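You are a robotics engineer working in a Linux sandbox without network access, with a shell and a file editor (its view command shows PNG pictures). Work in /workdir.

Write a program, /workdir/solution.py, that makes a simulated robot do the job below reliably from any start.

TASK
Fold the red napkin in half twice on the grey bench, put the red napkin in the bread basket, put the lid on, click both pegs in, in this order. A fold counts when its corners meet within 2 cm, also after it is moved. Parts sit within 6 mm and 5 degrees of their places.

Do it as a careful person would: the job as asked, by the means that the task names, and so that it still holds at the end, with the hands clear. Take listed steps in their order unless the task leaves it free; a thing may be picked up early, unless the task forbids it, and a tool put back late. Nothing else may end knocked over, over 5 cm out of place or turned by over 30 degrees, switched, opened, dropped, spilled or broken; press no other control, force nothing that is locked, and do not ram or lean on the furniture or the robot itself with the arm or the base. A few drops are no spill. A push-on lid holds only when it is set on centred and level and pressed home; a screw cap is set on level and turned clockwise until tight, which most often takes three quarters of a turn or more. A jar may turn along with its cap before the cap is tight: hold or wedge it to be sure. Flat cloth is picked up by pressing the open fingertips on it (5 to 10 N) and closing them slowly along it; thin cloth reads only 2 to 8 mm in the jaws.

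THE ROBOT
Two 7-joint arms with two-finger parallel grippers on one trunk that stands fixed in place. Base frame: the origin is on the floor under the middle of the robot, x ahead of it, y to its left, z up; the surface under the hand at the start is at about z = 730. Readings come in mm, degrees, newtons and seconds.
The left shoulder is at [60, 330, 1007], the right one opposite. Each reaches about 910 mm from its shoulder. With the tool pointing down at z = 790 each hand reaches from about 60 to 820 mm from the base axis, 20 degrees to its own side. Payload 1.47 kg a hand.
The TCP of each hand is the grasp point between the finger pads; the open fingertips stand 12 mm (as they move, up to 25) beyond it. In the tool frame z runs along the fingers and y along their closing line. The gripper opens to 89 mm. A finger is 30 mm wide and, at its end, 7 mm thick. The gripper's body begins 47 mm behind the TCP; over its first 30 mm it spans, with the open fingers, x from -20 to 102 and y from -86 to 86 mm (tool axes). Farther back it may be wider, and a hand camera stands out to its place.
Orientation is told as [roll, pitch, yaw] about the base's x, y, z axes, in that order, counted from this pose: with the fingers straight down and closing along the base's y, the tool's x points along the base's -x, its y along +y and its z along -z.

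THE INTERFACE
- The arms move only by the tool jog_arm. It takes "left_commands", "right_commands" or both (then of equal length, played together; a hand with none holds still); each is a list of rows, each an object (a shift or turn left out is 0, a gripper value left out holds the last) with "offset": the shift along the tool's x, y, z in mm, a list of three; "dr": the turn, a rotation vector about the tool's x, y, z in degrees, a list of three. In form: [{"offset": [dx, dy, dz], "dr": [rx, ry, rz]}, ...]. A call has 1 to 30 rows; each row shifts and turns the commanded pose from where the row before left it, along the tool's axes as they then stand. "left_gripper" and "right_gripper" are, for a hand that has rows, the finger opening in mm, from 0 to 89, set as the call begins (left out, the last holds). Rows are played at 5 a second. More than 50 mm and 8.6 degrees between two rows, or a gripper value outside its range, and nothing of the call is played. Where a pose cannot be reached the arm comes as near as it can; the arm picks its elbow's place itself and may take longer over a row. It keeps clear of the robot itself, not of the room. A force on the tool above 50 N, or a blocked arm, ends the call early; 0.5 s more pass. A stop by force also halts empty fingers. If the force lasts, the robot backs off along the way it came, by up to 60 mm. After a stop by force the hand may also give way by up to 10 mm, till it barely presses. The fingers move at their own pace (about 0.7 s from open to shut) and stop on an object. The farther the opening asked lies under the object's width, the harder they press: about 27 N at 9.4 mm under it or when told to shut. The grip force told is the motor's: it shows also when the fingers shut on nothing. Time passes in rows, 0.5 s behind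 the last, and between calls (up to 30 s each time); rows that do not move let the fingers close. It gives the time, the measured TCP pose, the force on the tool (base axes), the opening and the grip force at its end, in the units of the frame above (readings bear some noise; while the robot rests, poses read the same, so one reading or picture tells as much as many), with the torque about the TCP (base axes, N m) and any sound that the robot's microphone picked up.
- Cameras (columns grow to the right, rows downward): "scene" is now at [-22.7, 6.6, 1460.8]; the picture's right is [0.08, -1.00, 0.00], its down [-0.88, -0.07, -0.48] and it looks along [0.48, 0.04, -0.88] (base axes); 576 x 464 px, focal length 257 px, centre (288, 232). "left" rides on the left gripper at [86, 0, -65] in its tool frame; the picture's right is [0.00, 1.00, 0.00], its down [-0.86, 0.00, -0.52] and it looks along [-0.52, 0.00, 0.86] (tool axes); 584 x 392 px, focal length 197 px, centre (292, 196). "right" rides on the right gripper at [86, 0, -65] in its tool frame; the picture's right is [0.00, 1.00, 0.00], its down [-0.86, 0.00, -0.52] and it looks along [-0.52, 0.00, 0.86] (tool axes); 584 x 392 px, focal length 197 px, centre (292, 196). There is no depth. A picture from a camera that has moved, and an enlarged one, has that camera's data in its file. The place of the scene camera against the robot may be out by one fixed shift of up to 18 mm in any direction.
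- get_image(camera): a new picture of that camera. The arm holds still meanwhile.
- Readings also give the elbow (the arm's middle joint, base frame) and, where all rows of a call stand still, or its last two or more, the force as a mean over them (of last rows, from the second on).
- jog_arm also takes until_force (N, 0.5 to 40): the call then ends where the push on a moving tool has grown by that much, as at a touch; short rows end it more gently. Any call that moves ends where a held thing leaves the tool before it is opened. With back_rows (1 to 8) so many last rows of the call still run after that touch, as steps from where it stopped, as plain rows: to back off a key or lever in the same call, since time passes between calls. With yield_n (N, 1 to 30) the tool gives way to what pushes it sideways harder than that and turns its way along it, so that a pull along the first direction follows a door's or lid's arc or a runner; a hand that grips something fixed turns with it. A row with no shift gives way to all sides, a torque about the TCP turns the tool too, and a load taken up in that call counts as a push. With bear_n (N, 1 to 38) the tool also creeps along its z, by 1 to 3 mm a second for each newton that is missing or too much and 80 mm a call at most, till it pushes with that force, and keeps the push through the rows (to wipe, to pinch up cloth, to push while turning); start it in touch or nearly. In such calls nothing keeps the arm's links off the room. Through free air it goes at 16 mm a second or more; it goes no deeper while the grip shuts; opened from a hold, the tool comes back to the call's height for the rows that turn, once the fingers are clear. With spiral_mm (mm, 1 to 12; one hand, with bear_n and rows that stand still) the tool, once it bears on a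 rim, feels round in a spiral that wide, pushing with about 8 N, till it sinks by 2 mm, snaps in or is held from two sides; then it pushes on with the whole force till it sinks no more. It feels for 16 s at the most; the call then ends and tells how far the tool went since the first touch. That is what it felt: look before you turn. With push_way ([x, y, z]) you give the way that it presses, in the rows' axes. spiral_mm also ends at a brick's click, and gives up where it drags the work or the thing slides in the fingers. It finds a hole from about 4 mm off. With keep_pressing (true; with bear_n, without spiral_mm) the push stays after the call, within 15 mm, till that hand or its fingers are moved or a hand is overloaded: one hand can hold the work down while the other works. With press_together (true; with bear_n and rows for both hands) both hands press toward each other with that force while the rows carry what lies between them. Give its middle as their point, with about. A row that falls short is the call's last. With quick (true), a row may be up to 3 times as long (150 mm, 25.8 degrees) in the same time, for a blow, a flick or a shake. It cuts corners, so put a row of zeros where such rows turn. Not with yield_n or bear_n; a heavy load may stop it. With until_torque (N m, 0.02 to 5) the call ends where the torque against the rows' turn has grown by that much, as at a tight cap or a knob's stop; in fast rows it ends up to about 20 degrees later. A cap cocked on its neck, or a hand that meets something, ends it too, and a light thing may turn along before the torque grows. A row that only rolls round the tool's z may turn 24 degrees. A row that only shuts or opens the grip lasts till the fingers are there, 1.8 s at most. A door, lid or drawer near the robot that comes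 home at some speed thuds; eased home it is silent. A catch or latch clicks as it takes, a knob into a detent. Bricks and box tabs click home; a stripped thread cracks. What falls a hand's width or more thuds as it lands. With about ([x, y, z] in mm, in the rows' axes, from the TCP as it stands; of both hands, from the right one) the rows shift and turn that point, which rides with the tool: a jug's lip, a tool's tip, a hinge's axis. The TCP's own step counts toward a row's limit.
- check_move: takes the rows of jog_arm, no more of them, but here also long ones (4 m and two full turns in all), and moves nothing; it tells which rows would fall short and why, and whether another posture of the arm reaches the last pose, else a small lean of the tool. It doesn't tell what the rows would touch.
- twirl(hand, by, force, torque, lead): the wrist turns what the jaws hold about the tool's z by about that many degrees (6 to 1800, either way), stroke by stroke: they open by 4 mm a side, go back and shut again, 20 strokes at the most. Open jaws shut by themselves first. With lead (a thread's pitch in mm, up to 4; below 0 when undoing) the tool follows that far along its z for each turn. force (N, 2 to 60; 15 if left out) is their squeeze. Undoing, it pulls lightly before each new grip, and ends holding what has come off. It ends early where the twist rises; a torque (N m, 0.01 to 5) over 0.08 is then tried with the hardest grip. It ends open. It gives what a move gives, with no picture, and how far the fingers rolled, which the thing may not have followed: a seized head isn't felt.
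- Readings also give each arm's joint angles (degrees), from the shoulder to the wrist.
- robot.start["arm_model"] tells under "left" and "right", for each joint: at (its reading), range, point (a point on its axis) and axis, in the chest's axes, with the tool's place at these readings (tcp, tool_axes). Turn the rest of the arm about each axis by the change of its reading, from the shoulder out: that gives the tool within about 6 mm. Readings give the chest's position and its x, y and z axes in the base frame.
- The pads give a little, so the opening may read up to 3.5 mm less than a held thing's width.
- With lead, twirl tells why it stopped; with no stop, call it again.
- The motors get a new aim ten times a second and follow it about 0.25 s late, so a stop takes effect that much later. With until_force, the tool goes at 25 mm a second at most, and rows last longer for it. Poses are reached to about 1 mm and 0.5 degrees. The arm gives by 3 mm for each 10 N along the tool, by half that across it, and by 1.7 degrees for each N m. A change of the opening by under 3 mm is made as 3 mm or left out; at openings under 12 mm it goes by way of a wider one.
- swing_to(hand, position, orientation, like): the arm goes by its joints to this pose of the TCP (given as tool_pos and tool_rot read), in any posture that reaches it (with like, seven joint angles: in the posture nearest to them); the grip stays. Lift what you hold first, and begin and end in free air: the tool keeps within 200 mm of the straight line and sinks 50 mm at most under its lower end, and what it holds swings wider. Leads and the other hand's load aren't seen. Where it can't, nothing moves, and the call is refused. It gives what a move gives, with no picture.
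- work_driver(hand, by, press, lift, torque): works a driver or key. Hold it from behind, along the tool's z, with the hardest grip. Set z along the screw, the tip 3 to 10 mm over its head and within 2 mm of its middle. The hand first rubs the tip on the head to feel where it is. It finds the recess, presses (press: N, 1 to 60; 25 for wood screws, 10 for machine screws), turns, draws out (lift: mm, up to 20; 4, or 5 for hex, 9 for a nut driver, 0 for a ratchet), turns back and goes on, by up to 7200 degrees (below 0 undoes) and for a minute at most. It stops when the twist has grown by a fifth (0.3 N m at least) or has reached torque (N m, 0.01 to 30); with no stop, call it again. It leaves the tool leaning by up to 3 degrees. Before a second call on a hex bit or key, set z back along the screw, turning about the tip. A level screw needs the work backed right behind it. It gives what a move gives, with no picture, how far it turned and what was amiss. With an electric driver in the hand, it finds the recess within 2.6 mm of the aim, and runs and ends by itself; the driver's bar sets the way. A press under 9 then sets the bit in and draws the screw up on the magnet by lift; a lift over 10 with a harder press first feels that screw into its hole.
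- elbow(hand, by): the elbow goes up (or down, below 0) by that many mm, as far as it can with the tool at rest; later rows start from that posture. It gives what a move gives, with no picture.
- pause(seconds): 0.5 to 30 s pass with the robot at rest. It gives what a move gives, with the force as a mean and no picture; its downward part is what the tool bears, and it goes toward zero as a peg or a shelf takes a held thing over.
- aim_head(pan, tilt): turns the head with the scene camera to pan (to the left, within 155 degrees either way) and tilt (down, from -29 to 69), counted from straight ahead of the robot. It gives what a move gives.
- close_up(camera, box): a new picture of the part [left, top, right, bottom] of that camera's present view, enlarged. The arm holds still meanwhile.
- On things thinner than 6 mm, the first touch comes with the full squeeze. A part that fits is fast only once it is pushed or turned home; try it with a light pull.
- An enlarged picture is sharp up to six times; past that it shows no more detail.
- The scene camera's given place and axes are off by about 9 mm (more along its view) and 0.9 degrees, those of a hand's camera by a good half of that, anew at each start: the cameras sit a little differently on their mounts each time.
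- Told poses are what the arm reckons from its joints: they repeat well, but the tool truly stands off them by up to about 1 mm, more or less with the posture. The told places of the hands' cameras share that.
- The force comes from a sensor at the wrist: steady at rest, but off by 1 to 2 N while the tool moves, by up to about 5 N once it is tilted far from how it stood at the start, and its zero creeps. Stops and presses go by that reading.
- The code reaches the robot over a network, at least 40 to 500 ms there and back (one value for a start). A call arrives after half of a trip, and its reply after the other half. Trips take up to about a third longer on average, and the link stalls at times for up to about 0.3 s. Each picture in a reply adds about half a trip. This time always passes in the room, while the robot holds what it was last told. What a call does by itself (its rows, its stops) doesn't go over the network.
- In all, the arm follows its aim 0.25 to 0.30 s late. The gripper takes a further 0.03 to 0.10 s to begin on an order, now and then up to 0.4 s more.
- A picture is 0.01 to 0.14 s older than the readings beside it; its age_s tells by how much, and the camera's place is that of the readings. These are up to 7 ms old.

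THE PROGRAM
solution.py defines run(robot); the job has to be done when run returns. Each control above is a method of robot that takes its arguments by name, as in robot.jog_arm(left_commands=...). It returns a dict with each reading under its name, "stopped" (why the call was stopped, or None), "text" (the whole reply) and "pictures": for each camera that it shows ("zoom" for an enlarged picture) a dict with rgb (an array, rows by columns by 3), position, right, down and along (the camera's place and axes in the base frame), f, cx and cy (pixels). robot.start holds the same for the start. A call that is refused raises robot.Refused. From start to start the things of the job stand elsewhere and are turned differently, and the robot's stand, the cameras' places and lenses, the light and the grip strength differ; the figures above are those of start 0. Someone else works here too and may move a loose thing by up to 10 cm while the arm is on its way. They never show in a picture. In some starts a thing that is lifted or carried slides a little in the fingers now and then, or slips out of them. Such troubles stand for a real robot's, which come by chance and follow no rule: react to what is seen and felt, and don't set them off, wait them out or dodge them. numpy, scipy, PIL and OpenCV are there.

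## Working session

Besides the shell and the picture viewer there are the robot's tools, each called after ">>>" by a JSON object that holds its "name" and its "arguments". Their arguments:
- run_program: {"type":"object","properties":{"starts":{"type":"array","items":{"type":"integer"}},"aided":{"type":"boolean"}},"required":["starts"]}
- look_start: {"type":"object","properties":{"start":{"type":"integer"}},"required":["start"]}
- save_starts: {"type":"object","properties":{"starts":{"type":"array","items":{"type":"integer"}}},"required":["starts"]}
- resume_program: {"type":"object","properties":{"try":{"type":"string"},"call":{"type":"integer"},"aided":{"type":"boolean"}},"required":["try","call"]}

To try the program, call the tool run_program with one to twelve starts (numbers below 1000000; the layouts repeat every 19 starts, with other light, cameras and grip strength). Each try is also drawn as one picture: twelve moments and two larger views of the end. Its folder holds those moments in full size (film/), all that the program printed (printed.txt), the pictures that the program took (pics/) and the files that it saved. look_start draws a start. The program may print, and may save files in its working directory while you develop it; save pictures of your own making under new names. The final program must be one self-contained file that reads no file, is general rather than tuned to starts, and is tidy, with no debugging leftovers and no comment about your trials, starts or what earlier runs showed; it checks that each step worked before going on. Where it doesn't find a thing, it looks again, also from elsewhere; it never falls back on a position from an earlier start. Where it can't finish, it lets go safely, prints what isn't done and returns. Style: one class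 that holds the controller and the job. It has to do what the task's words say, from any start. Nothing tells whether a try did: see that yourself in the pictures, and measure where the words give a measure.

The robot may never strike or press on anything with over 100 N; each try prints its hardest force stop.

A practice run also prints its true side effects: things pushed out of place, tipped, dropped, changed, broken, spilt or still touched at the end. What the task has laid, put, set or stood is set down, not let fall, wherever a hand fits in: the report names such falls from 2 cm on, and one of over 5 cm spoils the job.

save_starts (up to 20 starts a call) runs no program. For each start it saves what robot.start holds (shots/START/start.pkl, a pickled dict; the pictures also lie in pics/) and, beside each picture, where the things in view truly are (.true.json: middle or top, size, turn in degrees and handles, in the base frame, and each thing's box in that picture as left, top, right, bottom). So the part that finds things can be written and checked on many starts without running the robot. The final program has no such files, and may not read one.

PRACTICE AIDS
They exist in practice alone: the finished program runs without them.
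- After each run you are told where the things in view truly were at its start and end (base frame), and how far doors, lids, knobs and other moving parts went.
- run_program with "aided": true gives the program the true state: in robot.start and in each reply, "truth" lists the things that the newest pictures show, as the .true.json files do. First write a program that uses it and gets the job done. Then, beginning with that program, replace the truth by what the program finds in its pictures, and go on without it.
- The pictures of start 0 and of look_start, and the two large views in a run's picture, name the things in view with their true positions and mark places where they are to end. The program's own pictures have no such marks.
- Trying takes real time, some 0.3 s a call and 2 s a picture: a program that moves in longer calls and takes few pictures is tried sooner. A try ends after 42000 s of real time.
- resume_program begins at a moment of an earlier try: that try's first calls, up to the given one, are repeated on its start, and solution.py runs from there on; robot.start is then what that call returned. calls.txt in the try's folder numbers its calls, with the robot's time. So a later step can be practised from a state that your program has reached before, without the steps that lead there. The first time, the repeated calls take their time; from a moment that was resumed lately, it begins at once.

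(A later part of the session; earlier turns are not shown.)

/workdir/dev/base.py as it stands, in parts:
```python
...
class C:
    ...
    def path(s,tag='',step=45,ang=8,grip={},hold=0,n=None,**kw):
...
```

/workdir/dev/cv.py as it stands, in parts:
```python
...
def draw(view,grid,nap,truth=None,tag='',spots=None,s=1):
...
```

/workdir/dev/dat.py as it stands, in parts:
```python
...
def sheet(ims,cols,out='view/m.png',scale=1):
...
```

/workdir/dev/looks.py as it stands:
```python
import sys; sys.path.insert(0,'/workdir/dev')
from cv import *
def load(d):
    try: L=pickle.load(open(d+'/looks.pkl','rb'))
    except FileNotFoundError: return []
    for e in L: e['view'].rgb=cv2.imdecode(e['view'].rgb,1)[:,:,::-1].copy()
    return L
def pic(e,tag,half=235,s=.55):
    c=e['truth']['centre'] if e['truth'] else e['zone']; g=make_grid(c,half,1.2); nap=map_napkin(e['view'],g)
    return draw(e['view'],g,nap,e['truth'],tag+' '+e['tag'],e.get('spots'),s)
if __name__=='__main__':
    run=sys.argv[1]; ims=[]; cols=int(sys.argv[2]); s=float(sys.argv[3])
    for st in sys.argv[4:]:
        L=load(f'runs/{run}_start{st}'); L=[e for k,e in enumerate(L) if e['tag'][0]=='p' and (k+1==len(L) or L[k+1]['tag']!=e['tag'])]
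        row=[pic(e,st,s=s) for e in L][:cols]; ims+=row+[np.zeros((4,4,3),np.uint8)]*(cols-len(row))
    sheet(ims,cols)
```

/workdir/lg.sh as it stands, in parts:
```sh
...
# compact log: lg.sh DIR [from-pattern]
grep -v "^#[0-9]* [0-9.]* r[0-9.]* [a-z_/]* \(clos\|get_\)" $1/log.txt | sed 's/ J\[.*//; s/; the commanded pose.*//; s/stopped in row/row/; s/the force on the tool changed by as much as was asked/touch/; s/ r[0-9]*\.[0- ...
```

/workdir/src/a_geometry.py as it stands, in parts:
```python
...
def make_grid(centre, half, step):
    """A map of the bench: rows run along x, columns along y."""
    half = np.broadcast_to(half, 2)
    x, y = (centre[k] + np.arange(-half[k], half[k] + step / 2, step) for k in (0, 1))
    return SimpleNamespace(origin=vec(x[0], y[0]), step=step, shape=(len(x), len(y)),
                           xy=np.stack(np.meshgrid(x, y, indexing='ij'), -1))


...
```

View /workdir/view/m.png

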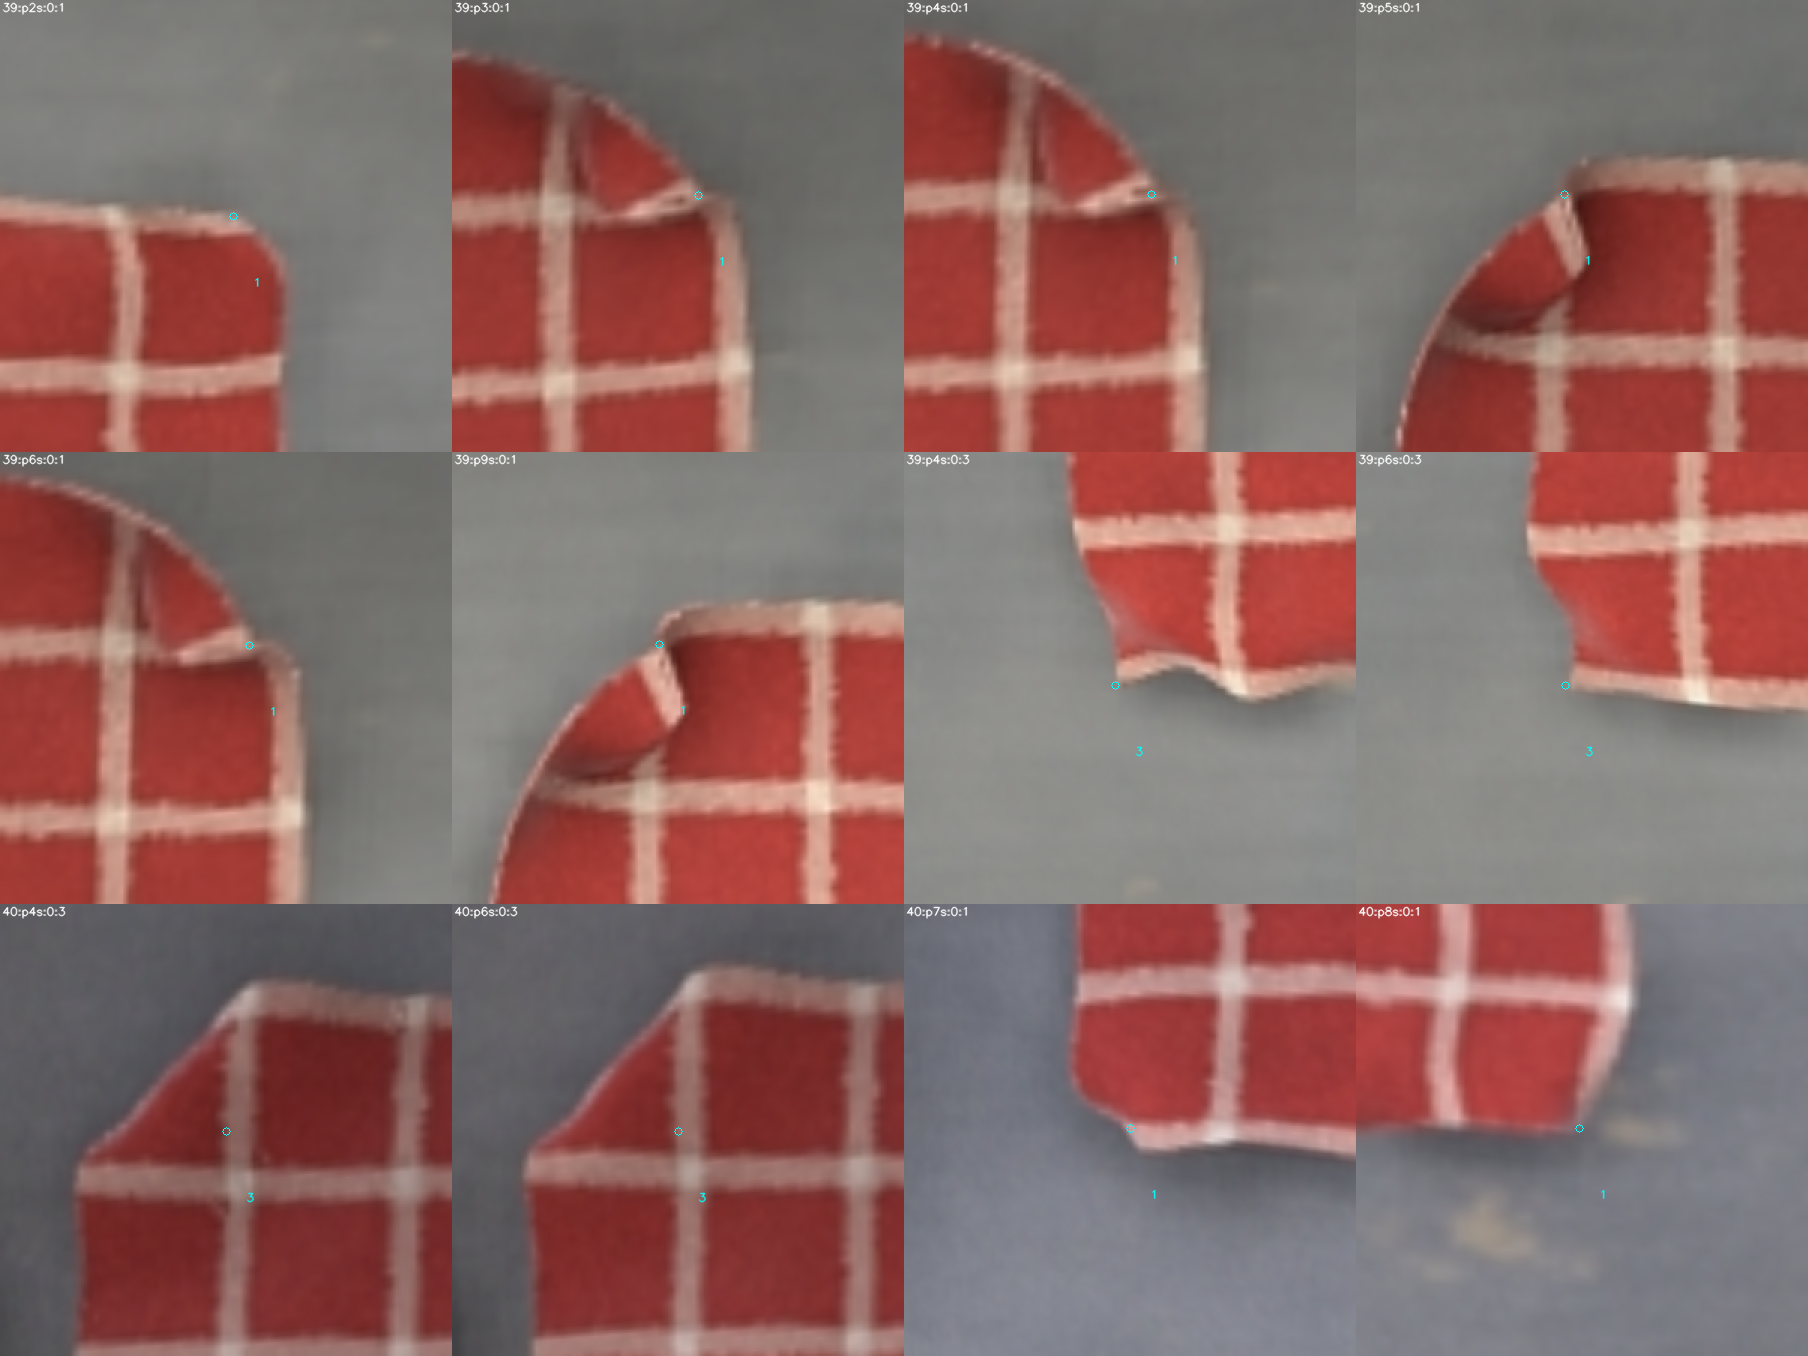

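```bash
cd /workdir; for d in runs/09[0-8]*; do echo == $d; grep "RES" $d/log.txt | cut -c1-170 | head -24; done 2>/dev/null | head -150
```

```text
== runs/090_start24
RES bends (77.25562271329568, -31.36905758794137)
RES before  11 mean -393 2 (1,-2,-1) (0,5,-1) (-1,1,0) (0,-4,4) op 32.4
RES op [3.6]
RES pinched 15 mean -382 3 (-1,-1,-2) (-1,5,-2) (-3,1,0) (6,-5,3) op 3.6
RES ('p', 40, 15) 16 mean -467 3 (-3,0,-2) (2,6,-2) (0,3,1) (1,-8,3) op 3.6
RES (-215, 105) 14 mean -354 2 (0,-3,-1) (-3,4,-1) (-3,1,0) (8,-2,1) op 3.6
RES (-60, 90) 12 mean -221 1 (-1,-3,0) (-2,5,0) (-3,1,0) (7,-2,2) op 3.6
RES (0, 68) 36 mean -177 16 (9,-4,-15) (1,3,-5) (-6,1,2) (-4,0,18) op 3.6
RES (60, 45) 21 mean -130 9 (-6,-7,-3) (-2,2,-3) (-1,1,3) (11,2,3) op 3.6
RES (108, 25) 22 mean -90 8 (-7,-6,-3) (-2,2,-3) (-2,1,2) (11,1,3) op 3.6
RES (95, 10) 21 mean -96 8 (-6,-7,-3) (-2,2,-3) (-2,1,2) (10,2,3) op 3.6
RES left    20 mean -97 8 (-6,-7,-3) (-1,3,-3) (-1,1,2) (10,1,4) op 49.6
RES stowed call 31 t 219 sides 20 12 5 11 diag 11 13 open 0.21 top 49.0
== runs/091_start24
RES bends (77.1067972418823, -31.215877848414067)
RES before  11 mean -393 2 (1,-2,-1) (0,5,-1) (-1,1,0) (0,-4,4) op 32.4
RES op [3.1]
RES pinched 12 mean -386 2 (0,-2,-1) (0,5,-1) (-3,2,0) (3,-5,1) op 3.1
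RES ('p', 250, -100) 39 mean -472 91 (8,-12,-16) (-3,-4,-3) (-1,7,3) (-3,8,16) op 3.1
RES (-200, 255) 40 mean -274 94 (14,-4,-15) (0,-3,-2) (-4,4,2) (-9,3,15) op 3.1
RES (-120, 240) 46 mean -195 80 (22,1,-16) (-1,-4,-2) (-8,2,2) (-11,0,16) op 3.1
RES (-70, 200) 18 mean -165 47 (4,-1,-2) (2,-3,-6) (-4,4,-1) (-2,0,10) op 3.1
RES (0, 135) 23 mean -166 38 (13,-5,0) (-3,4,-5) (-5,6,-4) (-4,-4,9) op 3.1
RES (60, 65) 39 mean -128 6 (3,-25,2) (-3,10,-1) (-4,13,-1) (4,1,0) op 3.1
RES (95, 10) 36 mean -95 6 (4,-23,0) (-4,11,-1) (-6,11,-1) (6,0,3) op 3.1
RES left    36 mean -97 6 (4,-23,-1) (-4,11,-1) (-6,11,-1) (6,0,3) op 50.4
RES stowed call 31 t 222 sides 24 17 2 36 diag 36 16 open 0.2 top 48.0
== runs/092_start24
RES bends (77.25631316535214, -31.401401312937708)
RES before  11 mean -392 2 (1,-2,-1) (0,5,-1) (-1,1,0) (0,-4,4) op 32.4
RES op [3.6]
RES pinched 16 mean -381 3 (-1,-2,-2) (-1,6,-2) (-3,2,1) (6,-6,3) op 3.6
RES ('p', 40, 15) 17 mean -471 3 (-2,0,-2) (2,6,-2) (0,3,1) (0,-9,3) op 3.6
RES (-60, 140) 40 mean -178 5 (-4,-20,-4) (1,-5,-4) (0,18,-1) (2,6,9) op 3.6
RES (0, 120) 39 mean -172 32 (2,-16,-15) (2,-4,-3) (-4,16,4) (0,5,15) op 3.6
RES (60, 70) 34 mean -117 6 (-4,-18,-1) (0,-2,0) (-3,15,0) (7,5,1) op 3.6
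RES (95, 10) 32 mean -97 8 (-8,-16,-3) (0,0,-2) (0,14,3) (9,3,2) op 3.6
RES left    32 mean -97 9 (-8,-16,-4) (0,0,-3) (0,14,4) (9,3,3) op 50.4
RES stowed call 27 t 217 sides 27 14 16 17 diag 32 11 open 0.21 top 48.0
RES pressed 7.3000380771677555 [-1.  -0.2  2.8] want -12.05456075090698 -4.3866981498901145
RES pressed 31 mean -97 9 (-8,-16,-4) (0,0,-3) (0,13,4) (9,3,3) op 0.0
RES slid    31 mean -106 9 (-8,-15,-4) (0,0,-3) (0,13,4) (7,2,3) op 0.0
RES off     30 mean -105 9 (-7,-15,-4) (0,0,-4) (0,12,4) (7,3,4) op 0.0
RES stowed call 39 t 232 sides 25 12 15 17 diag 30 11 open 0.22 top 46.0
RES pressed 7.100038077167824 [-0.6 -0.1  1.9] want -10.485718779058915 -3.879394499982076
RES pressed 30 mean -105 9 (-8,-15,-4) (0,0,-3) (0,12,4) (7,2,3) op 0.0
RES slid    31 mean -124 8 (-7,-15,-3) (0,0,-2) (0,13,3) (6,2,3) op 0.0
RES off     30 mean -123 9 (-7,-15,-4) (0,0,-4) (0,12,4) (7,3,4) op 0.0
RES stowed call 51 t 247 sides 25 12 15 17 diag 30 11 open 0.23 top 43.0
== runs/093_start24
RES bends (77.10686594880389, -31.25852795270825)
RES before  11 mean -393 2 (1,-2,-1) (0,5,-1) (-1,1,0) (0,-4,4) op 32.4
RES op [3.1]
RES pinched 13 mean -385 3 (-1,-2,-2) (0,5,-2) (-2,2,1) (5,-5,3) op 3.1
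RES ('p', 25, 15) 13 mean -467 3 (-2,0,-2) (3,4,-2) (0,2,0) (0,-7,3) op 3.1
RES (-125, 66) 13 mean -306 3 (-3,-2,-2) (0,6,-2) (-1,2,1) (5,-5,3) op 3.1
RES (-60, 45) 17 mean -240 2 (-3,0,-1) (1,7,-1) (-2,1,1) (4,-9,1) op 3.1
RES (0, 30) 41 mean -175 17 (11,6,-15) (5,5,-3) (-7,-2,1) (-8,-9,16) op 3.1
RES (60, 22) 24 mean -137 19 (-2,7,7) (1,6,1) (-3,-2,-1) (5,-11,-7) op 3.1
RES (95, 10) 32 mean -102 7 (-8,12,-2) (1,5,-1) (-1,-3,2) (8,-14,2) op 3.1
RES left    31 mean -102 7 (-8,12,-2) (1,5,-1) (-1,-4,2) (8,-13,2) op 49.9
RES stowed call 29 t 218 sides 31 13 10 11 diag 18 21 open 0.22 top 47.0
== runs/094_start24
RES turn 135.8555298585677 93.0153691768646
RES before  11 mean -66 2 (2,0,-1) (-4,3,-1) (-2,0,0) (3,-2,4) op 32.4
RES op [2.9]
RES pinched 19 mean -56 3 (0,0,-2) (-6,3,-2) (-4,0,1) (11,-3,3) op 2.9
RES turned  21 mean -352 3 (-1,-1,-2) (-4,6,-2) (-5,3,1) (11,-7,2) op 2.9
RES (-185, 85) 21 mean -295 3 (0,-1,-2) (-5,4,-2) (-6,1,2) (12,-4,2) op 2.9
RES (-110, 95) 21 mean -217 2 (0,-1,-1) (-6,3,-1) (-6,1,1) (13,-3,2) op 2.9
RES (-40, 75) 22 mean -164 7 (0,-1,-6) (-1,3,-5) (-2,1,-4) (4,-3,15) op 2.9
RES (30, 50, 5) 20 mean -103 7 (-4,0,-2) (-4,3,-2) (-5,1,2) (14,-4,2) op 2.9
RES (66, 10, 10) 20 mean -76 7 (-3,0,-2) (-5,3,-2) (-5,1,1) (13,-4,2) op 2.9
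RES left    18 mean -78 7 (-2,0,-2) (-4,3,-2) (-5,1,2) (12,-3,2) op 39.6
RES stowed call 29 t 214 sides 15 18 4 4 diag 5 18 open 0.26 top 28.0
== runs/095_start24
RES turn 135.84833799609567 93.0153691768646
RES before  11 mean -67 2 (2,0,-1) (-4,3,-1) (-2,0,0) (3,-2,4) op 32.4
RES press 0.0017134408864194484 [ 0.1 -0.7  5.6]
RES moved 23.40826095462104 3.0007615372087457
RES pinched 10 mean -71 2 (2,0,-1) (-3,3,-1) (-2,0,0) (2,-2,3) op 12.8
RES turned  20 mean -350 3 (-1,-1,-2) (-2,6,-2) (-3,4,2) (7,-10,2) op 11.2
RES (30, 50, 5) 25 mean -112 21 (-4,2,-3) (-5,4,3) (-4,2,6) (13,-9,-6) op 11.2
RES (56, 10, 10) 29 mean -94 8 (-2,1,-3) (-7,4,-3) (-7,2,2) (17,-9,3) op 11.2
RES left    28 mean -105 8 (-2,2,-3) (-6,4,-3) (-7,2,2) (16,-9,3) op 40.0
RES stowed call 28 t 217 sides 23 27 6 5 diag 8 28 open 0.27 top 25.0
== runs/096_start24
RES turn 45.72578280573475 183.14918565750125
RES before  11 mean -488 2 (0,-2,-1) (3,4,-1) (0,2,0) (-2,-3,4) op 32.4
RES op [7.9]
RES pinched 10 mean -474 3 (-2,-2,-2) (3,4,-2) (0,2,0) (0,-3,3) op 7.9
RES turned  10 mean -286 3 (-2,-1,-2) (4,2,-2) (0,2,0) (-1,-4,3) op 7.6
RES (30, 50, 5) 10 mean -90 7 (-3,0,-2) (2,2,-2) (1,3,1) (0,-5,3) op 7.6
RES (66, 10, 10) 11 mean -68 8 (-1,0,-3) (1,3,-3) (0,3,2) (-1,-5,4) op 7.6
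RES left    11 mean -68 8 (-1,0,-3) (1,3,-3) (0,3,2) (-1,-5,4) op 39.6
RES stowed call 24 t 211 sides 8 8 5 5 diag 6 11 open 0.27 top 16.0
== runs/097_start25
RES start z [2.0, 19.0, 1.0, 6.0] diag 467 [667. -86.]
RES a call 4 t 154 sides 330 337 338 339 diag 483 467 open 0.98 top 19.0
RES ploughed z [1.0, 23.0, 1.0, 6.0] diag 471 [679. -94.]
RES pressed [-1.2 -0.8 11.1] z [1.0, 11.0, 1.0, 6.0] diag 478 [686. -97.]
RES after press z [1.0, 17.0, 1.0, 6.0] diag 473 [681. -95.]
RES ploughed z [1.0, 17.0, 1.0, 6.0] diag 475 [682. -96.]
RES pressed [-5.8 -4.6 30. ] z [1.0, 8.0, 1.0, 6.0] diag 479 [690. -95.]
RES after press z [1.0, 16.0, 1.0, 6.0] diag 473 [681. -95.]
RES b call 24 t 192 sides 339 338 340 334 diag 481 473 open 1.0 top 16.0
RES astride z [1.0, 15.0, 1.0, 6.0] diag 449 [660. -81.]
RES pinched 1.6 z [1.0, 19.0, 1.0, 6.0] diag 444 [656. -79.]
RES after pinch z [1.0, 17.0, 1.0, 6.0] diag 460 [670. -87.]
RES c call 38 t 216 sides 331 327 340 334 diag 481 460 open 0.99 top 17.0
== runs/098_start25
RES start z [2.0, 19.0, 1.0, 6.0] diag 467 [667. -86.]
RES astride z [2.0, 1.0, 1.0, 6.0] diag 467 [668. -85.]
RES pinched 2.4 z [1.0, 0.0, 1.0, 6.0] diag 434 [655. -68.]
RES after pinch z [1.0, 1.0, 1.0, 6.0] diag 460 [674. -90.]
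RES stretched z [1.0, 43.0, 1.0, 6.0] diag 470 [ 698. -113.]
RES c call 21 t 184 sides 323 339 337 339 diag 480 468 open 0.97 top 12.0
RES astride z [1.0, 0.0, 1.0, 6.0] diag 470 [ 693. -134.]
RES pinched 1.9 z [1.0, 1.0, 1.0, 6.0] diag 444 [ 685. -121.]
RES after pinch z [1.0, 1.0, 1.0, 6.0] diag 455 [ 685. -136.]
RES stretched z [1.0, 1.0, 1.0, 6.0] diag 473 [ 714. -156.]
RES c call 40 t 242 sides 339 340 330 336 diag 478 473 open 0.98 top 13.0
RES astride z [1.0, 1.0, 1.0, 6.0] diag 472 [ 714. -155.]
RES pinched 2.4 z [1.0, 0.0, 4.0, 6.0] diag 437 [ 700. -148.]
RES after pinch z [1.0, 1.0, 5.0, 6.0] diag 442 [ 698. -157.]
RES stretched z [1.0, 2.0, 1.0, 6.0] diag 469 [ 733. -181.]
RES c call 59 t 302 sides 338 332 297 337 diag 453 469 open 0.96 top 32.0
```

```bash
cd /workdir; cat dev/tips2.py; python3 - <<'EOF'
import sys; sys.path.insert(0,'/workdir/dev')
from looks import *
ims=[]
for st in '41 43 51 47 44 45 49 50'.split():
    L=load(f'runs/112_start{st}')
    es=[e for e in L if e['tag']=='quarter']; e=es[0] if st in('43','41') else es[-1]
    g=make_grid(e['truth']['centre'],112,.5); ims.append(draw(e['view'],g,None,e['truth'],st+' top%d'%(e['truth']['top_z']-730),None,2.0))
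sheet(ims,4)
EOF
```

```text
import sys,glob,cv2,numpy as np,re
kind,cols,s=sys.argv[1],int(sys.argv[2]),float(sys.argv[3]); ims=[]
for r in sys.argv[4:]:
    for d in sorted(glob.glob('/workdir/runs/'+r+'*')):
        tags=[]
        for l in open(d+'/log.txt'):
            if l.startswith('RES === ridge'): tags+=['open','ridge']
            if l.startswith('RES === scoop'): tags+=['scoop']
        for t,f in zip(tags,sorted(glob.glob(d+'/tip_*.png'))):
            if t in kind:
                im=cv2.imread(f); cv2.putText(im,d.split('start')[-1],(500,40),0,1.2,(0,255,255),3); ims.append(cv2.resize(im,(int(584*s),int(392*s)),interpolation=cv2.INTER_AREA))
ims+=[np.zeros_like(ims[0])]*(-len(ims)%cols)
cv2.imwrite('/workdir/view/m.png',np.vstack([np.hstack(ims[k:k+cols]) for k in range(0,len(ims),cols)]))
```

View /workdir/view/m.png

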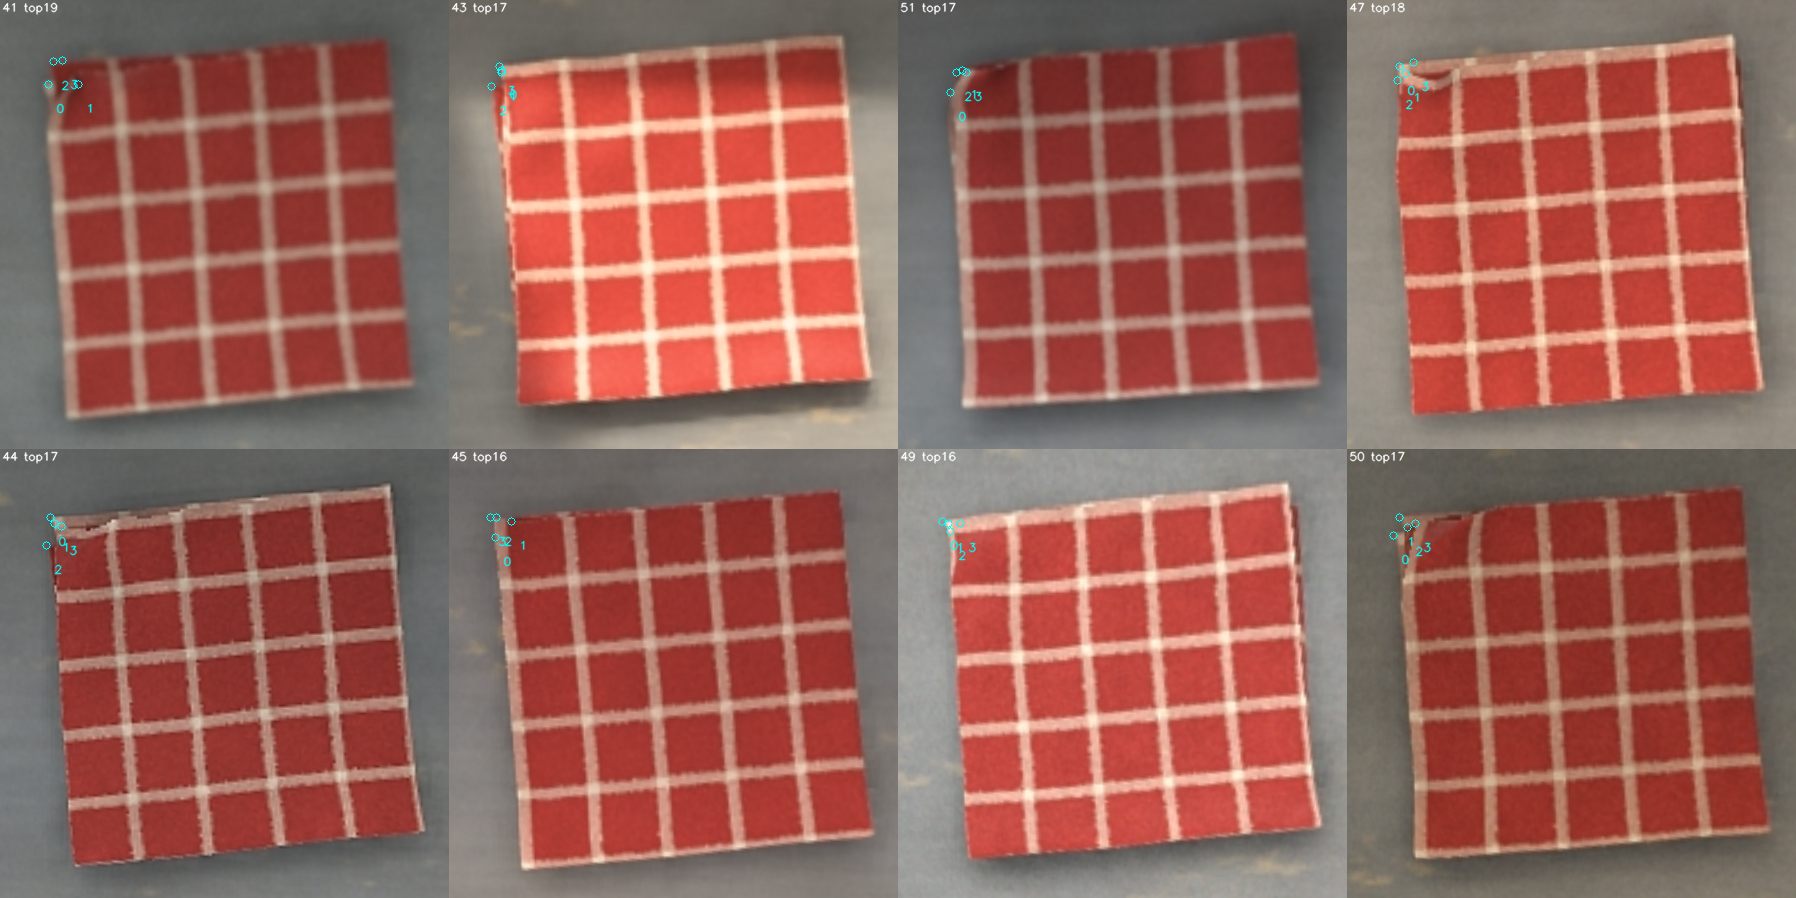

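```bash
cd /workdir; for s in 41 43 51 47 44 45 49 50; do echo "== $s"; grep -A1 "scoop" runs/112_start$s/log.txt | grep -v "clos\|^--" | grep -A1 "^#" | grep -v "^--" | paste - - | sed 's/ J\[.*//; s/put_napkin\///; s/advance_napkin\///; s/ r[0-9.]* / /' | tr -s ' \t' | cut -c1-200 | head -9; done; python3 dev/tips2.py scoop 4 .75 112
```

```text
== 41
#123 289.6 scoop/press/travel jog_ right=15 rightG=50.0	 r [545.1 -85.6 753.2] y-176 l[-0. 2.] F[-0.4, 0.4, 0.6] o50.2/0
#124 291.2 scoop/press jog_ right=4 until_force=12	 r [544.3 -87.4 730.8] y-176 l[-0. 2.] F[-0.5, 0.5, 0.4] o50.2/0
#125 292.2 scoop/press/hold jog_ right=2 bear_n=12	 r [545. -86.8 727.9] y-176 l[-0. 2.] F[-6.0, -2.7, 13.5][-0.29, 0.12, -0.03] o51.2/3
#126 293.3 scoop/slide jog_ right=2 rightG=38.0 bear_n=12	 r [547. -84.3 729.7] y-176 l[0. 3.] F[-3.0, -6.5, 13.9][-0.41, 0.11, 0.07] o38.0/4
#127 294.5 scoop/slide jog_ right=3 rightG=26.0 bear_n=12	 r [545.3 -73.1 730.8] y-176 l[0. 4.] F[0.1, -4.6, 11.2][-0.25, -0.08, 0.05] o24.4/3
#128 296.0 scoop/slide jog_ right=4 rightG=0.0 bear_n=12	 r [543.5 -63.7 730.8] y-176 l[-0. 5.] F[0.4, -3.2, 11.3][-0.08, -0.13, -0.01] o7.6/10
#129 297.0 scoop jog_ right=2	 r [538.9 -62.4 735.5] y-176 l[-1. 5.] F[-0.6, 0.2, 0.7] o5.6/5
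#131 303.9 put_napkin jog_ right=30	
== 43
#112 234.0 scoop/press/travel jog_ right=16 rightG=50.0	 r [618.6 -66.8 751.5] y-175 l[-1. 2.] F[-0.5, -0.1, -0.5] o49.7/0
#113 235.4 scoop/press jog_ right=4 until_force=12	 r [620.9 -66.5 731.4] y-175 l[0. 2.] F[-0.1, -0.1, 0.1] o49.7/0
#114 236.4 scoop/press/hold jog_ right=2 bear_n=12	 r [622. -65.9 729.2] y-175 l[0. 2.] F[-4.4, -2.4, 11.9][-0.22, 0.16, -0.04] o50.4/2
#115 237.4 scoop/slide jog_ right=2 rightG=38.0 bear_n=12	 r [622.8 -62.5 730.6] y-175 l[0. 3.] F[-1.3, -3.9, 13.1][-0.26, 0.11, 0.03] o38.4/2
#116 238.4 scoop/slide jog_ right=2 rightG=26.0 bear_n=12	 r [621.9 -57.1 731.8] y-175 l[0. 4.] F[1.4, -5.7, 12.4][-0.19, 0.03, 0.08] o25.5/4
#117 240.2 scoop/slide jog_ right=6 rightG=0.0 bear_n=12	 r [617.8 -42.6 732. ] y-176 l[-1. 5.] F[0.3, -4.1, 12.8][-0.04, -0.05, 0.0] o7.1/7
#118 241.7 scoop jog_ right=2	 r [612.6 -41.1 735.7] y-175 l[-1. 5.] F[-0.3, -0.2, 0.3] o3.7/28
#120 243.1 scoop jog_ right=4 until_force=6	 r [613.3 -40.5 732.5] y-175 l[-1. 5.] F[-0.4, 0.0, 1.6] o3.7/28
#121 245.7 scoop/slide jog_ right=7 rightG=50.0 bear_n=12	 r [622.3 -63.7 729.4] y-175 l[0. 3.] F[0.3, 0.9, 10.4][0.17, 0.0, 0.03] o48.3/2
== 51
#216 514.9 scoop/press/travel jog_ right=15 rightG=50.0	 r [550.3 -19.2 753.1] y-177 l[0. 2.] F[-0.1, 0.6, -0.3] o50.0/0
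#217 516.5 scoop/press jog_ right=4 until_force=12	 r [548.1 -17.9 729.8] y-176 l[-0. 2.] F[-0.4, 0.1, -0.6] o50.0/0
#218 517.7 scoop/press/hold jog_ right=2 bear_n=12	 r [548.9 -16.6 728.7] y-176 l[-0. 2.] F[-6.5, -2.8, 13.5][-0.33, -0.01, -0.12] o51.3/3
#219 518.8 scoop/slide jog_ right=2 rightG=38.0 bear_n=12	 r [549.8 -12.1 730.5] y-176 l[-0. 3.] F[-3.9, -4.1, 12.9][-0.28, 0.04, 0.03] o36.7/3
#220 520.0 scoop/slide jog_ right=2 rightG=26.0 bear_n=12	 r [550.7 -7.1 731.4] y-176 l[-0. 4.] F[0.2, -4.5, 11.6][-0.35, 0.01, 0.05] o25.2/3
#221 521.9 scoop/slide jog_ right=6 rightG=0.0 bear_n=12	 r [548. 6.3 731.6] y-176 l[0. 4.] F[-0.5, -3.9, 12.0][-0.02, -0.04, -0.02] o5.4/20
#222 523.1 scoop jog_ right=2	 r [543. 7.3 734.9] y-176 l[-1. 4.] F[-0.3, 0.3, -0.2] o4.8/18
#224 530.1 put_napkin jog_ right=30	
== 47
#275 682.0 scoop/press/travel jog_ right=15 rightG=50.0	 r [543.5 79.8 752.3] y-176 l[-0. 2.] F[0.0, -0.1, 0.2] o49.9/0
#276 683.6 scoop/press jog_ right=4 until_force=12	 r [545.5 80.9 731.2] y-176 l[0. 2.] F[0.4, -0.3, 0.1] o49.9/0
#277 684.8 scoop/press/hold jog_ right=2 bear_n=12	 r [546. 81.5 728.7] y-176 l[0. 2.] F[-2.1, -2.8, 11.0][-0.14, 0.23, -0.01] o50.7/2
#278 685.9 scoop/slide jog_ right=2 rightG=38.0 bear_n=12	 r [546.7 84.4 729.9] y-176 l[0. 3.] F[-0.5, -5.4, 12.6][-0.18, 0.19, 0.08] o38.6/4
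#279 687.1 scoop/slide jog_ right=2 rightG=26.0 bear_n=12	 r [544.9 93.9 731.1] y-176 l[-0. 4.] F[0.9, -3.6, 11.0][-0.14, 0.01, 0.03] o24.2/1
#280 688.7 scoop/slide jog_ right=4 rightG=0.0 bear_n=12	 r [542.6 103.2 731.2] y-176 l[-0. 5.] F[0.4, -4.4, 12.2][0.09, 0.1, 0.04] o7.0/11
#281 689.8 scoop jog_ right=2	 r [538.4 102.8 734.5] y-176 l[-1. 5.] F[0.9, -0.2, 1.1] o5.9/8
#283 697.0 put_napkin jog_ right=30	
== 44
#117 280.3 scoop/press/travel jog_ right=16 rightG=50.0	 r [542.7 9.1 751.2] y-175 l[-0. 2.] F[-1.0, 0.2, -0.2] o50.0/0
#118 281.8 scoop/press jog_ right=4 until_force=12	 r [543.6 9.4 730.6] y-175 l[-0. 2.] F[-0.7, 0.3, -0.1] o50.0/0
#119 282.9 scoop/press/hold jog_ right=2 bear_n=12	 r [544.5 10.9 728.8] y-175 l[-0. 2.] F[-5.2, -2.2, 13.5][-0.32, 0.06, -0.08] o51.3/3
#120 284.1 scoop/slide jog_ right=2 rightG=38.0 bear_n=12	 r [546.4 13. 730.5] y-175 l[-0. 3.] F[-2.7, -5.3, 13.8][-0.36, -0.02, 0.0] o37.5/3
#121 285.2 scoop/slide jog_ right=2 rightG=26.0 bear_n=12	 r [545.1 20.2 731.7] y-175 l[-0. 4.] F[1.4, -5.5, 11.9][-0.35, -0.03, 0.08] o25.1/3
#122 287.2 scoop/slide jog_ right=6 rightG=0.0 bear_n=12	 r [539.6 35.2 731.6] y-174 l[-0. 5.] F[1.0, -2.9, 11.0][-0.06, -0.09, -0.02] o7.3/8
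#123 288.4 scoop jog_ right=2	 r [535.1 36.4 735.3] y-174 l[-1. 5.] F[-0.8, 0.4, -0.3] o6.5/6
#125 295.5 put_napkin jog_ right=30	
== 45
#108 246.1 scoop/press/travel jog_ right=16 rightG=50.0	 r [569. -15.9 752.9] y-175 l[-0. 2.] F[-0.3, -0.3, -0.1] o49.7/0
#109 247.6 scoop/press jog_ right=4 until_force=12	 r [569.2 -15.4 731.1] y-175 l[-0. 2.] F[-0.2, -0.6, 0.1] o49.7/0
#110 248.6 scoop/press/hold jog_ right=2 bear_n=12	 r [569.6 -14.6 728.6] y-175 l[-0. 2.] F[-4.5, -3.4, 12.9][-0.15, 0.16, -0.08] o50.4/2
#111 249.6 scoop/slide jog_ right=2 rightG=38.0 bear_n=12	 r [570.4 -10.6 730. ] y-175 l[-0. 3.] F[-3.4, -4.1, 13.7][-0.16, -0.05, -0.1] o38.5/3
#112 250.7 scoop/slide jog_ right=2 rightG=26.0 bear_n=12	 r [571.4 -6.8 731.1] y-175 l[-0. 4.] F[0.1, -6.7, 12.1][-0.23, 0.01, 0.05] o26.6/4
#113 252.5 scoop/slide jog_ right=6 rightG=0.0 bear_n=12	 r [566.9 8.3 731.1] y-175 l[-0. 5.] F[0.8, -4.2, 10.7][0.09, -0.05, -0.02] o6.5/12
#114 254.0 scoop jog_ right=2	 r [562.9 9. 735.6] y-174 l[-1. 5.] F[-0.5, -0.4, 0.4] o4.3/28
#116 260.8 put_napkin jog_ right=30	
== 49
#140 362.0 scoop/press/travel jog_ right=15 rightG=50.0	 r [618.7 -70. 753.6] y-176 l[-0. 2.] F[-0.2, 0.4, 0.9] o49.7/0
#141 363.8 scoop/press jog_ right=4 until_force=12	 r [618.9 -71.9 730.2] y-176 l[-0. 2.] F[0.0, -0.4, 0.0] o49.7/0
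#142 365.1 scoop/press/hold jog_ right=2 bear_n=12	 r [619.6 -71.2 728.7] y-176 l[-0. 2.] F[-5.8, -3.3, 13.4][-0.24, 0.17, -0.08] o50.7/3
#143 366.4 scoop/slide jog_ right=2 rightG=38.0 bear_n=12	 r [620.9 -68.1 730.2] y-176 l[-0. 3.] F[-3.5, -6.1, 13.5][-0.16, 0.17, 0.01] o39.3/3
#144 367.6 scoop/slide jog_ right=2 rightG=26.0 bear_n=12	 r [621. -61.1 731.2] y-176 l[0. 4.] F[1.0, -6.9, 11.8][-0.24, 0.11, 0.09] o26.8/3
#145 369.7 scoop/slide jog_ right=6 rightG=0.0 bear_n=12	 r [617.4 -46.2 731.2] y-176 l[-0. 5.] F[1.1, -4.1, 10.8][0.1, -0.03, -0.02] o5.2/18
#146 371.0 scoop jog_ right=2	 r [613.8 -44.2 735. ] y-176 l[-1. 5.] F[0.3, -0.6, 0.2] o5.2/18
#148 378.5 put_napkin jog_ right=30	
== 50
#134 357.8 scoop/press/travel jog_ right=15 rightG=50.0	 r [570.9 -13.5 752.1] y-175 l[-0. 2.] F[-0.1, -0.3, -0.6] o49.6/0
#135 359.7 scoop/press jog_ right=4 until_force=12	 r [571.5 -13.3 732. ] y-175 l[-0. 2.] F[-0.3, 0.0, 0.0] o49.9/0
#136 361.1 scoop/press/hold jog_ right=2 bear_n=12	 r [572.1 -12.6 728.9] y-175 l[-0. 2.] F[-3.4, -2.8, 11.2][-0.2, 0.13, -0.01] o50.8/3
#137 362.6 scoop/slide jog_ right=2 rightG=38.0 bear_n=12	 r [573.4 -9. 730.3] y-176 l[-0. 3.] F[-2.3, -5.2, 14.4][-0.25, 0.06, 0.06] o39.1/3
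#138 364.0 scoop/slide jog_ right=2 rightG=26.0 bear_n=12	 r [570.9 -0.7 731.4] y-175 l[0. 4.] F[1.4, -3.3, 11.1][-0.12, 0.04, 0.07] o23.2/2
#139 366.0 scoop/slide jog_ right=5 rightG=0.0 bear_n=12	 r [568.7 8.8 731.3] y-176 l[-0. 5.] F[0.2, -4.3, 12.0][0.03, 0.0, 0.01] o4.7/28
#140 367.4 scoop jog_ right=2	 r [564.3 9.5 735.6] y-175 l[-1. 4.] F[0.3, -0.2, 0.2] o4.7/28
#142 375.2 put_napkin jog_ right=30	
```

View /workdir/view/m.png

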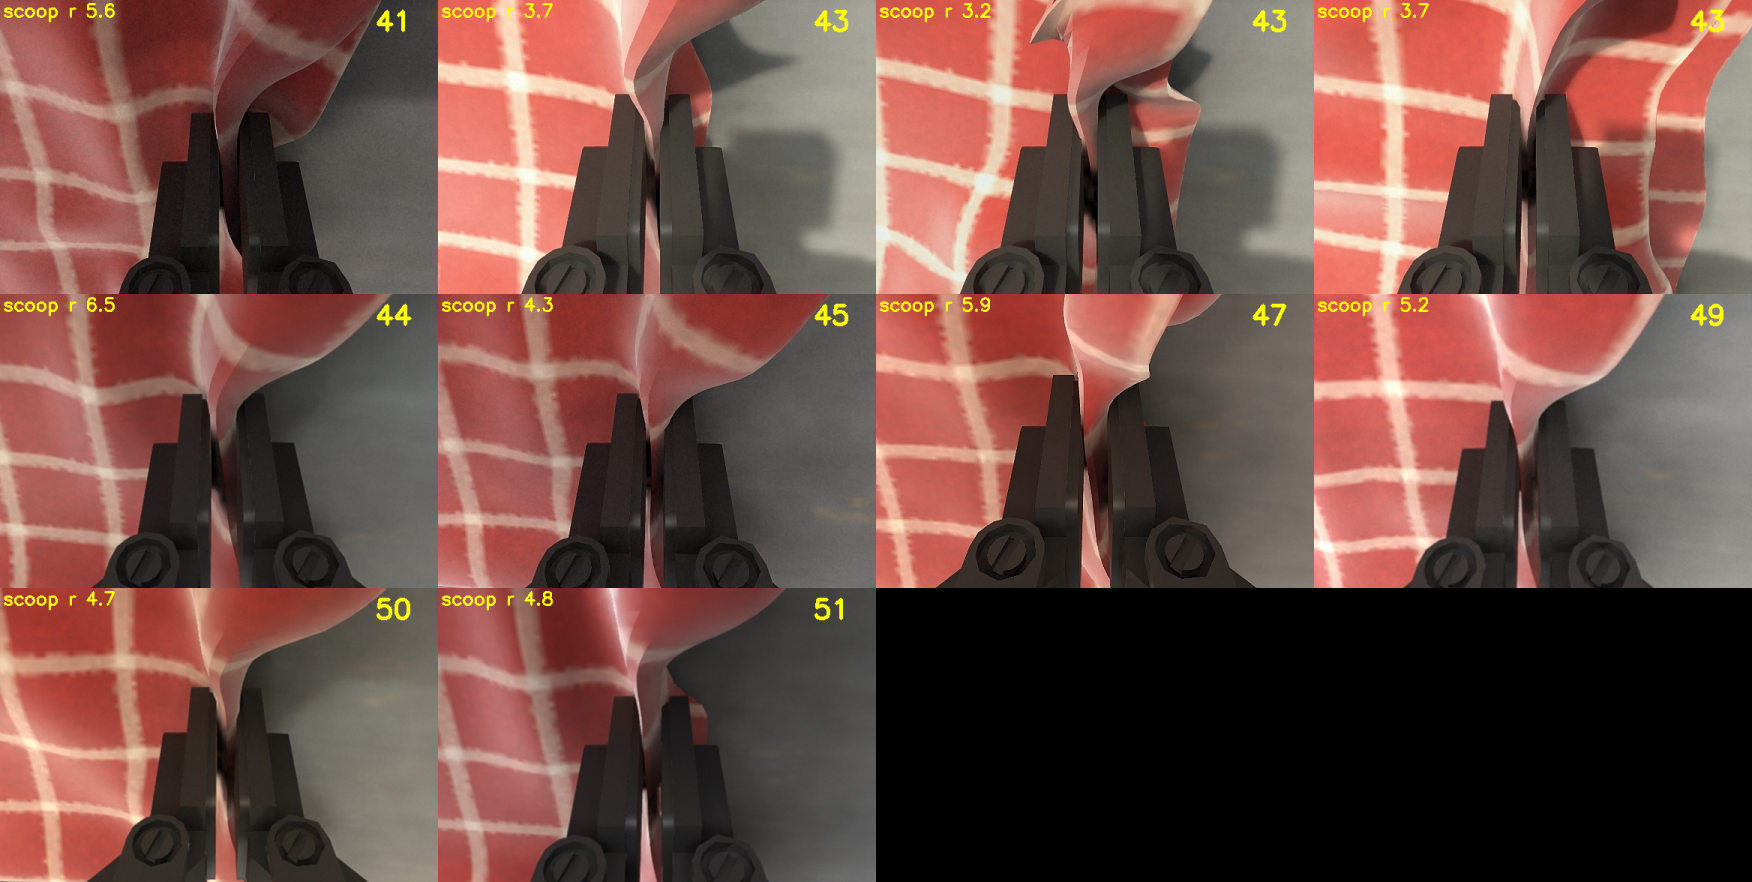

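```bash
cd /workdir; python3 dev/tips2.py openridge 6 .52 112; grep -h "RES === ridge\|RES hanging\|=== quarter\|=== half" runs/112_start{40,41,43,44,45,47,48,49,50,51}/log.txt | cut -c1-150
```

```text
RES hanging [[439, 209, 26], [732, 31, 32], [734, 20, 27], [439, 201, 28]] max 350 open 0.1 top 199.0 op 2.2 2.2
RES === half true 5 seen 9
RES === ridge 3.0 3.0
RES === half true 15 seen 99
RES hanging [[348, 188, 26], [642, 24, 41], [644, 10, 28], [342, 149, 35]] max 345 open 0.09 top 198.0 op 2.3 2.3
RES === half true 25 seen 14
RES === ridge 3.3 3.3
RES hanging [[670, 69, 34], [699, 54, 44], [687, 63, 30], [680, 62, 27]] max 34 open 0.06 top 201.0 op 3.3 3.3
RES === quarter true 27 seen 15
RES hanging [[637, -13, 31], [358, 172, 35], [356, 187, 28], [647, 21, 39]] max 344 open 0.1 top 199.0 op 2.0 2.3
RES === half true 21 seen 14
RES === ridge 3.6 0.0
RES === half true 11 seen 99
RES hanging [[752, 25, 21], [466, 202, 26], [464, 205, 24], [763, 44, 23]] max 339 open 0.08 top 197.0 op 2.3 2.3
RES === half true 4 seen 6
RES === ridge 3.7 3.9
RES hanging [[752, 88, 30], [742, 90, 34], [743, 94, 38], [759, 90, 35]] max 17 open 0.05 top 204.0 op 3.9 3.7
RES === quarter true 10 seen 10
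RES === quarter true 26 seen 29
RES hanging [[662, 106, 25], [368, 276, 27], [369, 285, 28], [660, 107, 34]] max 343 open 0.1 top 198.0 op 2.4 2.4
RES === half true 6 seen 8
RES === ridge 2.7 3.2
RES hanging [[687, 168, 33], [672, 166, 33], [664, 168, 39], [685, 164, 41]] max 23 open 0.06 top 207.0 op 3.2 2.7
RES === quarter true 14 seen 9
RES hanging [[396, 279, 27], [395, 266, 33], [690, 89, 29], [698, 113, 31]] max 350 open 0.09 top 199.0 op 2.5 2.5
RES === half true 13 seen 16
RES === ridge 2.9 3.6
RES hanging [[689, 143, 37], [697, 137, 31], [700, 141, 31], [723, 143, 35]] max 34 open 0.05 top 206.0 op 3.6 2.9
RES === quarter true 16 seen 10
RES hanging [[363, 297, 33], [670, 153, 30], [663, 136, 27], [368, 297, 28]] max 340 open 0.1 top 198.0 op 2.0 2.3
RES === half true 7 seen 14
RES === ridge 2.7 3.5
RES hanging [[685, 252, 54], [702, 211, 16], [692, 216, 13], [681, 245, 51]] max 58 open 0.05 top 200.0 op 3.5 2.7
RES === quarter true 60 seen 99
RES hanging [[654, 125, 30], [665, 145, 37], [371, 318, 29], [363, 303, 29]] max 342 open 0.1 top 198.0 op 2.3 2.0
RES === half true 13 seen 17
RES === ridge 2.7 3.9
RES hanging [[681, 236, 31], [699, 232, 38], [664, 234, 33], [678, 232, 30]] max 35 open 0.07 top 202.0 op 3.9 2.7
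RES === quarter true 12 seen 12
RES hanging [[380, 207, 27], [668, 23, 25], [666, 14, 23], [377, 192, 31]] max 345 open 0.1 top 197.0 op 2.5 2.5
RES === half true 6 seen 10
RES === ridge 3.1 2.8
RES === half true 13 seen 99
RES hanging [[747, 36, 23], [753, 44, 29], [463, 219, 28], [468, 214, 28]] max 338 open 0.09 top 198.0 op 2.1 2.1
RES === half true 9 seen 6
RES === ridge 3.6 3.9
RES hanging [[757, 87, 35], [761, 85, 40], [746, 84, 34], [752, 82, 36]] max 16 open 0.06 top 206.0 op 3.9 3.6
RES === quarter true 9 seen 11
RES hanging [[437, 286, 25], [440, 283, 26], [728, 102, 33], [720, 104, 41]] max 344 open 0.09 top 199.0 op 2.5 2.5
RES === half true 4 seen 15
RES === ridge 4.0 4.0
RES hanging [[701, 148, 35], [703, 145, 30], [721, 139, 34], [720, 134, 39]] max 23 open 0.06 top 205.0 op 4.0 4.0
RES === quarter true 12 seen 9
RES hanging [[373, 286, 24], [368, 271, 29], [656, 92, 24], [666, 112, 25]] max 343 open 0.1 top 198.0 op 2.0 2.4
RES === half true 9 seen 15
RES === ridge 2.7 3.1
RES hanging [[668, 146, 32], [672, 133, 24], [681, 136, 23], [694, 142, 33]] max 26 open 0.06 top 199.0 op 3.1 2.7
RES === quarter true 17 seen 17
RES hanging [[373, 272, 27], [380, 270, 32], [648, 81, 29], [662, 104, 36]] max 334 open 0.1 top 197.0 op 2.4 2.4
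RES === half true 6 seen 17
RES === ridge 2.7 4.1
RES hanging [[672, 142, 40], [670, 134, 37], [681, 140, 34], [691, 133, 38]] max 21 open 0.06 top 204.0 op 4.1 2.7
RES === quarter true 13 seen 14
```

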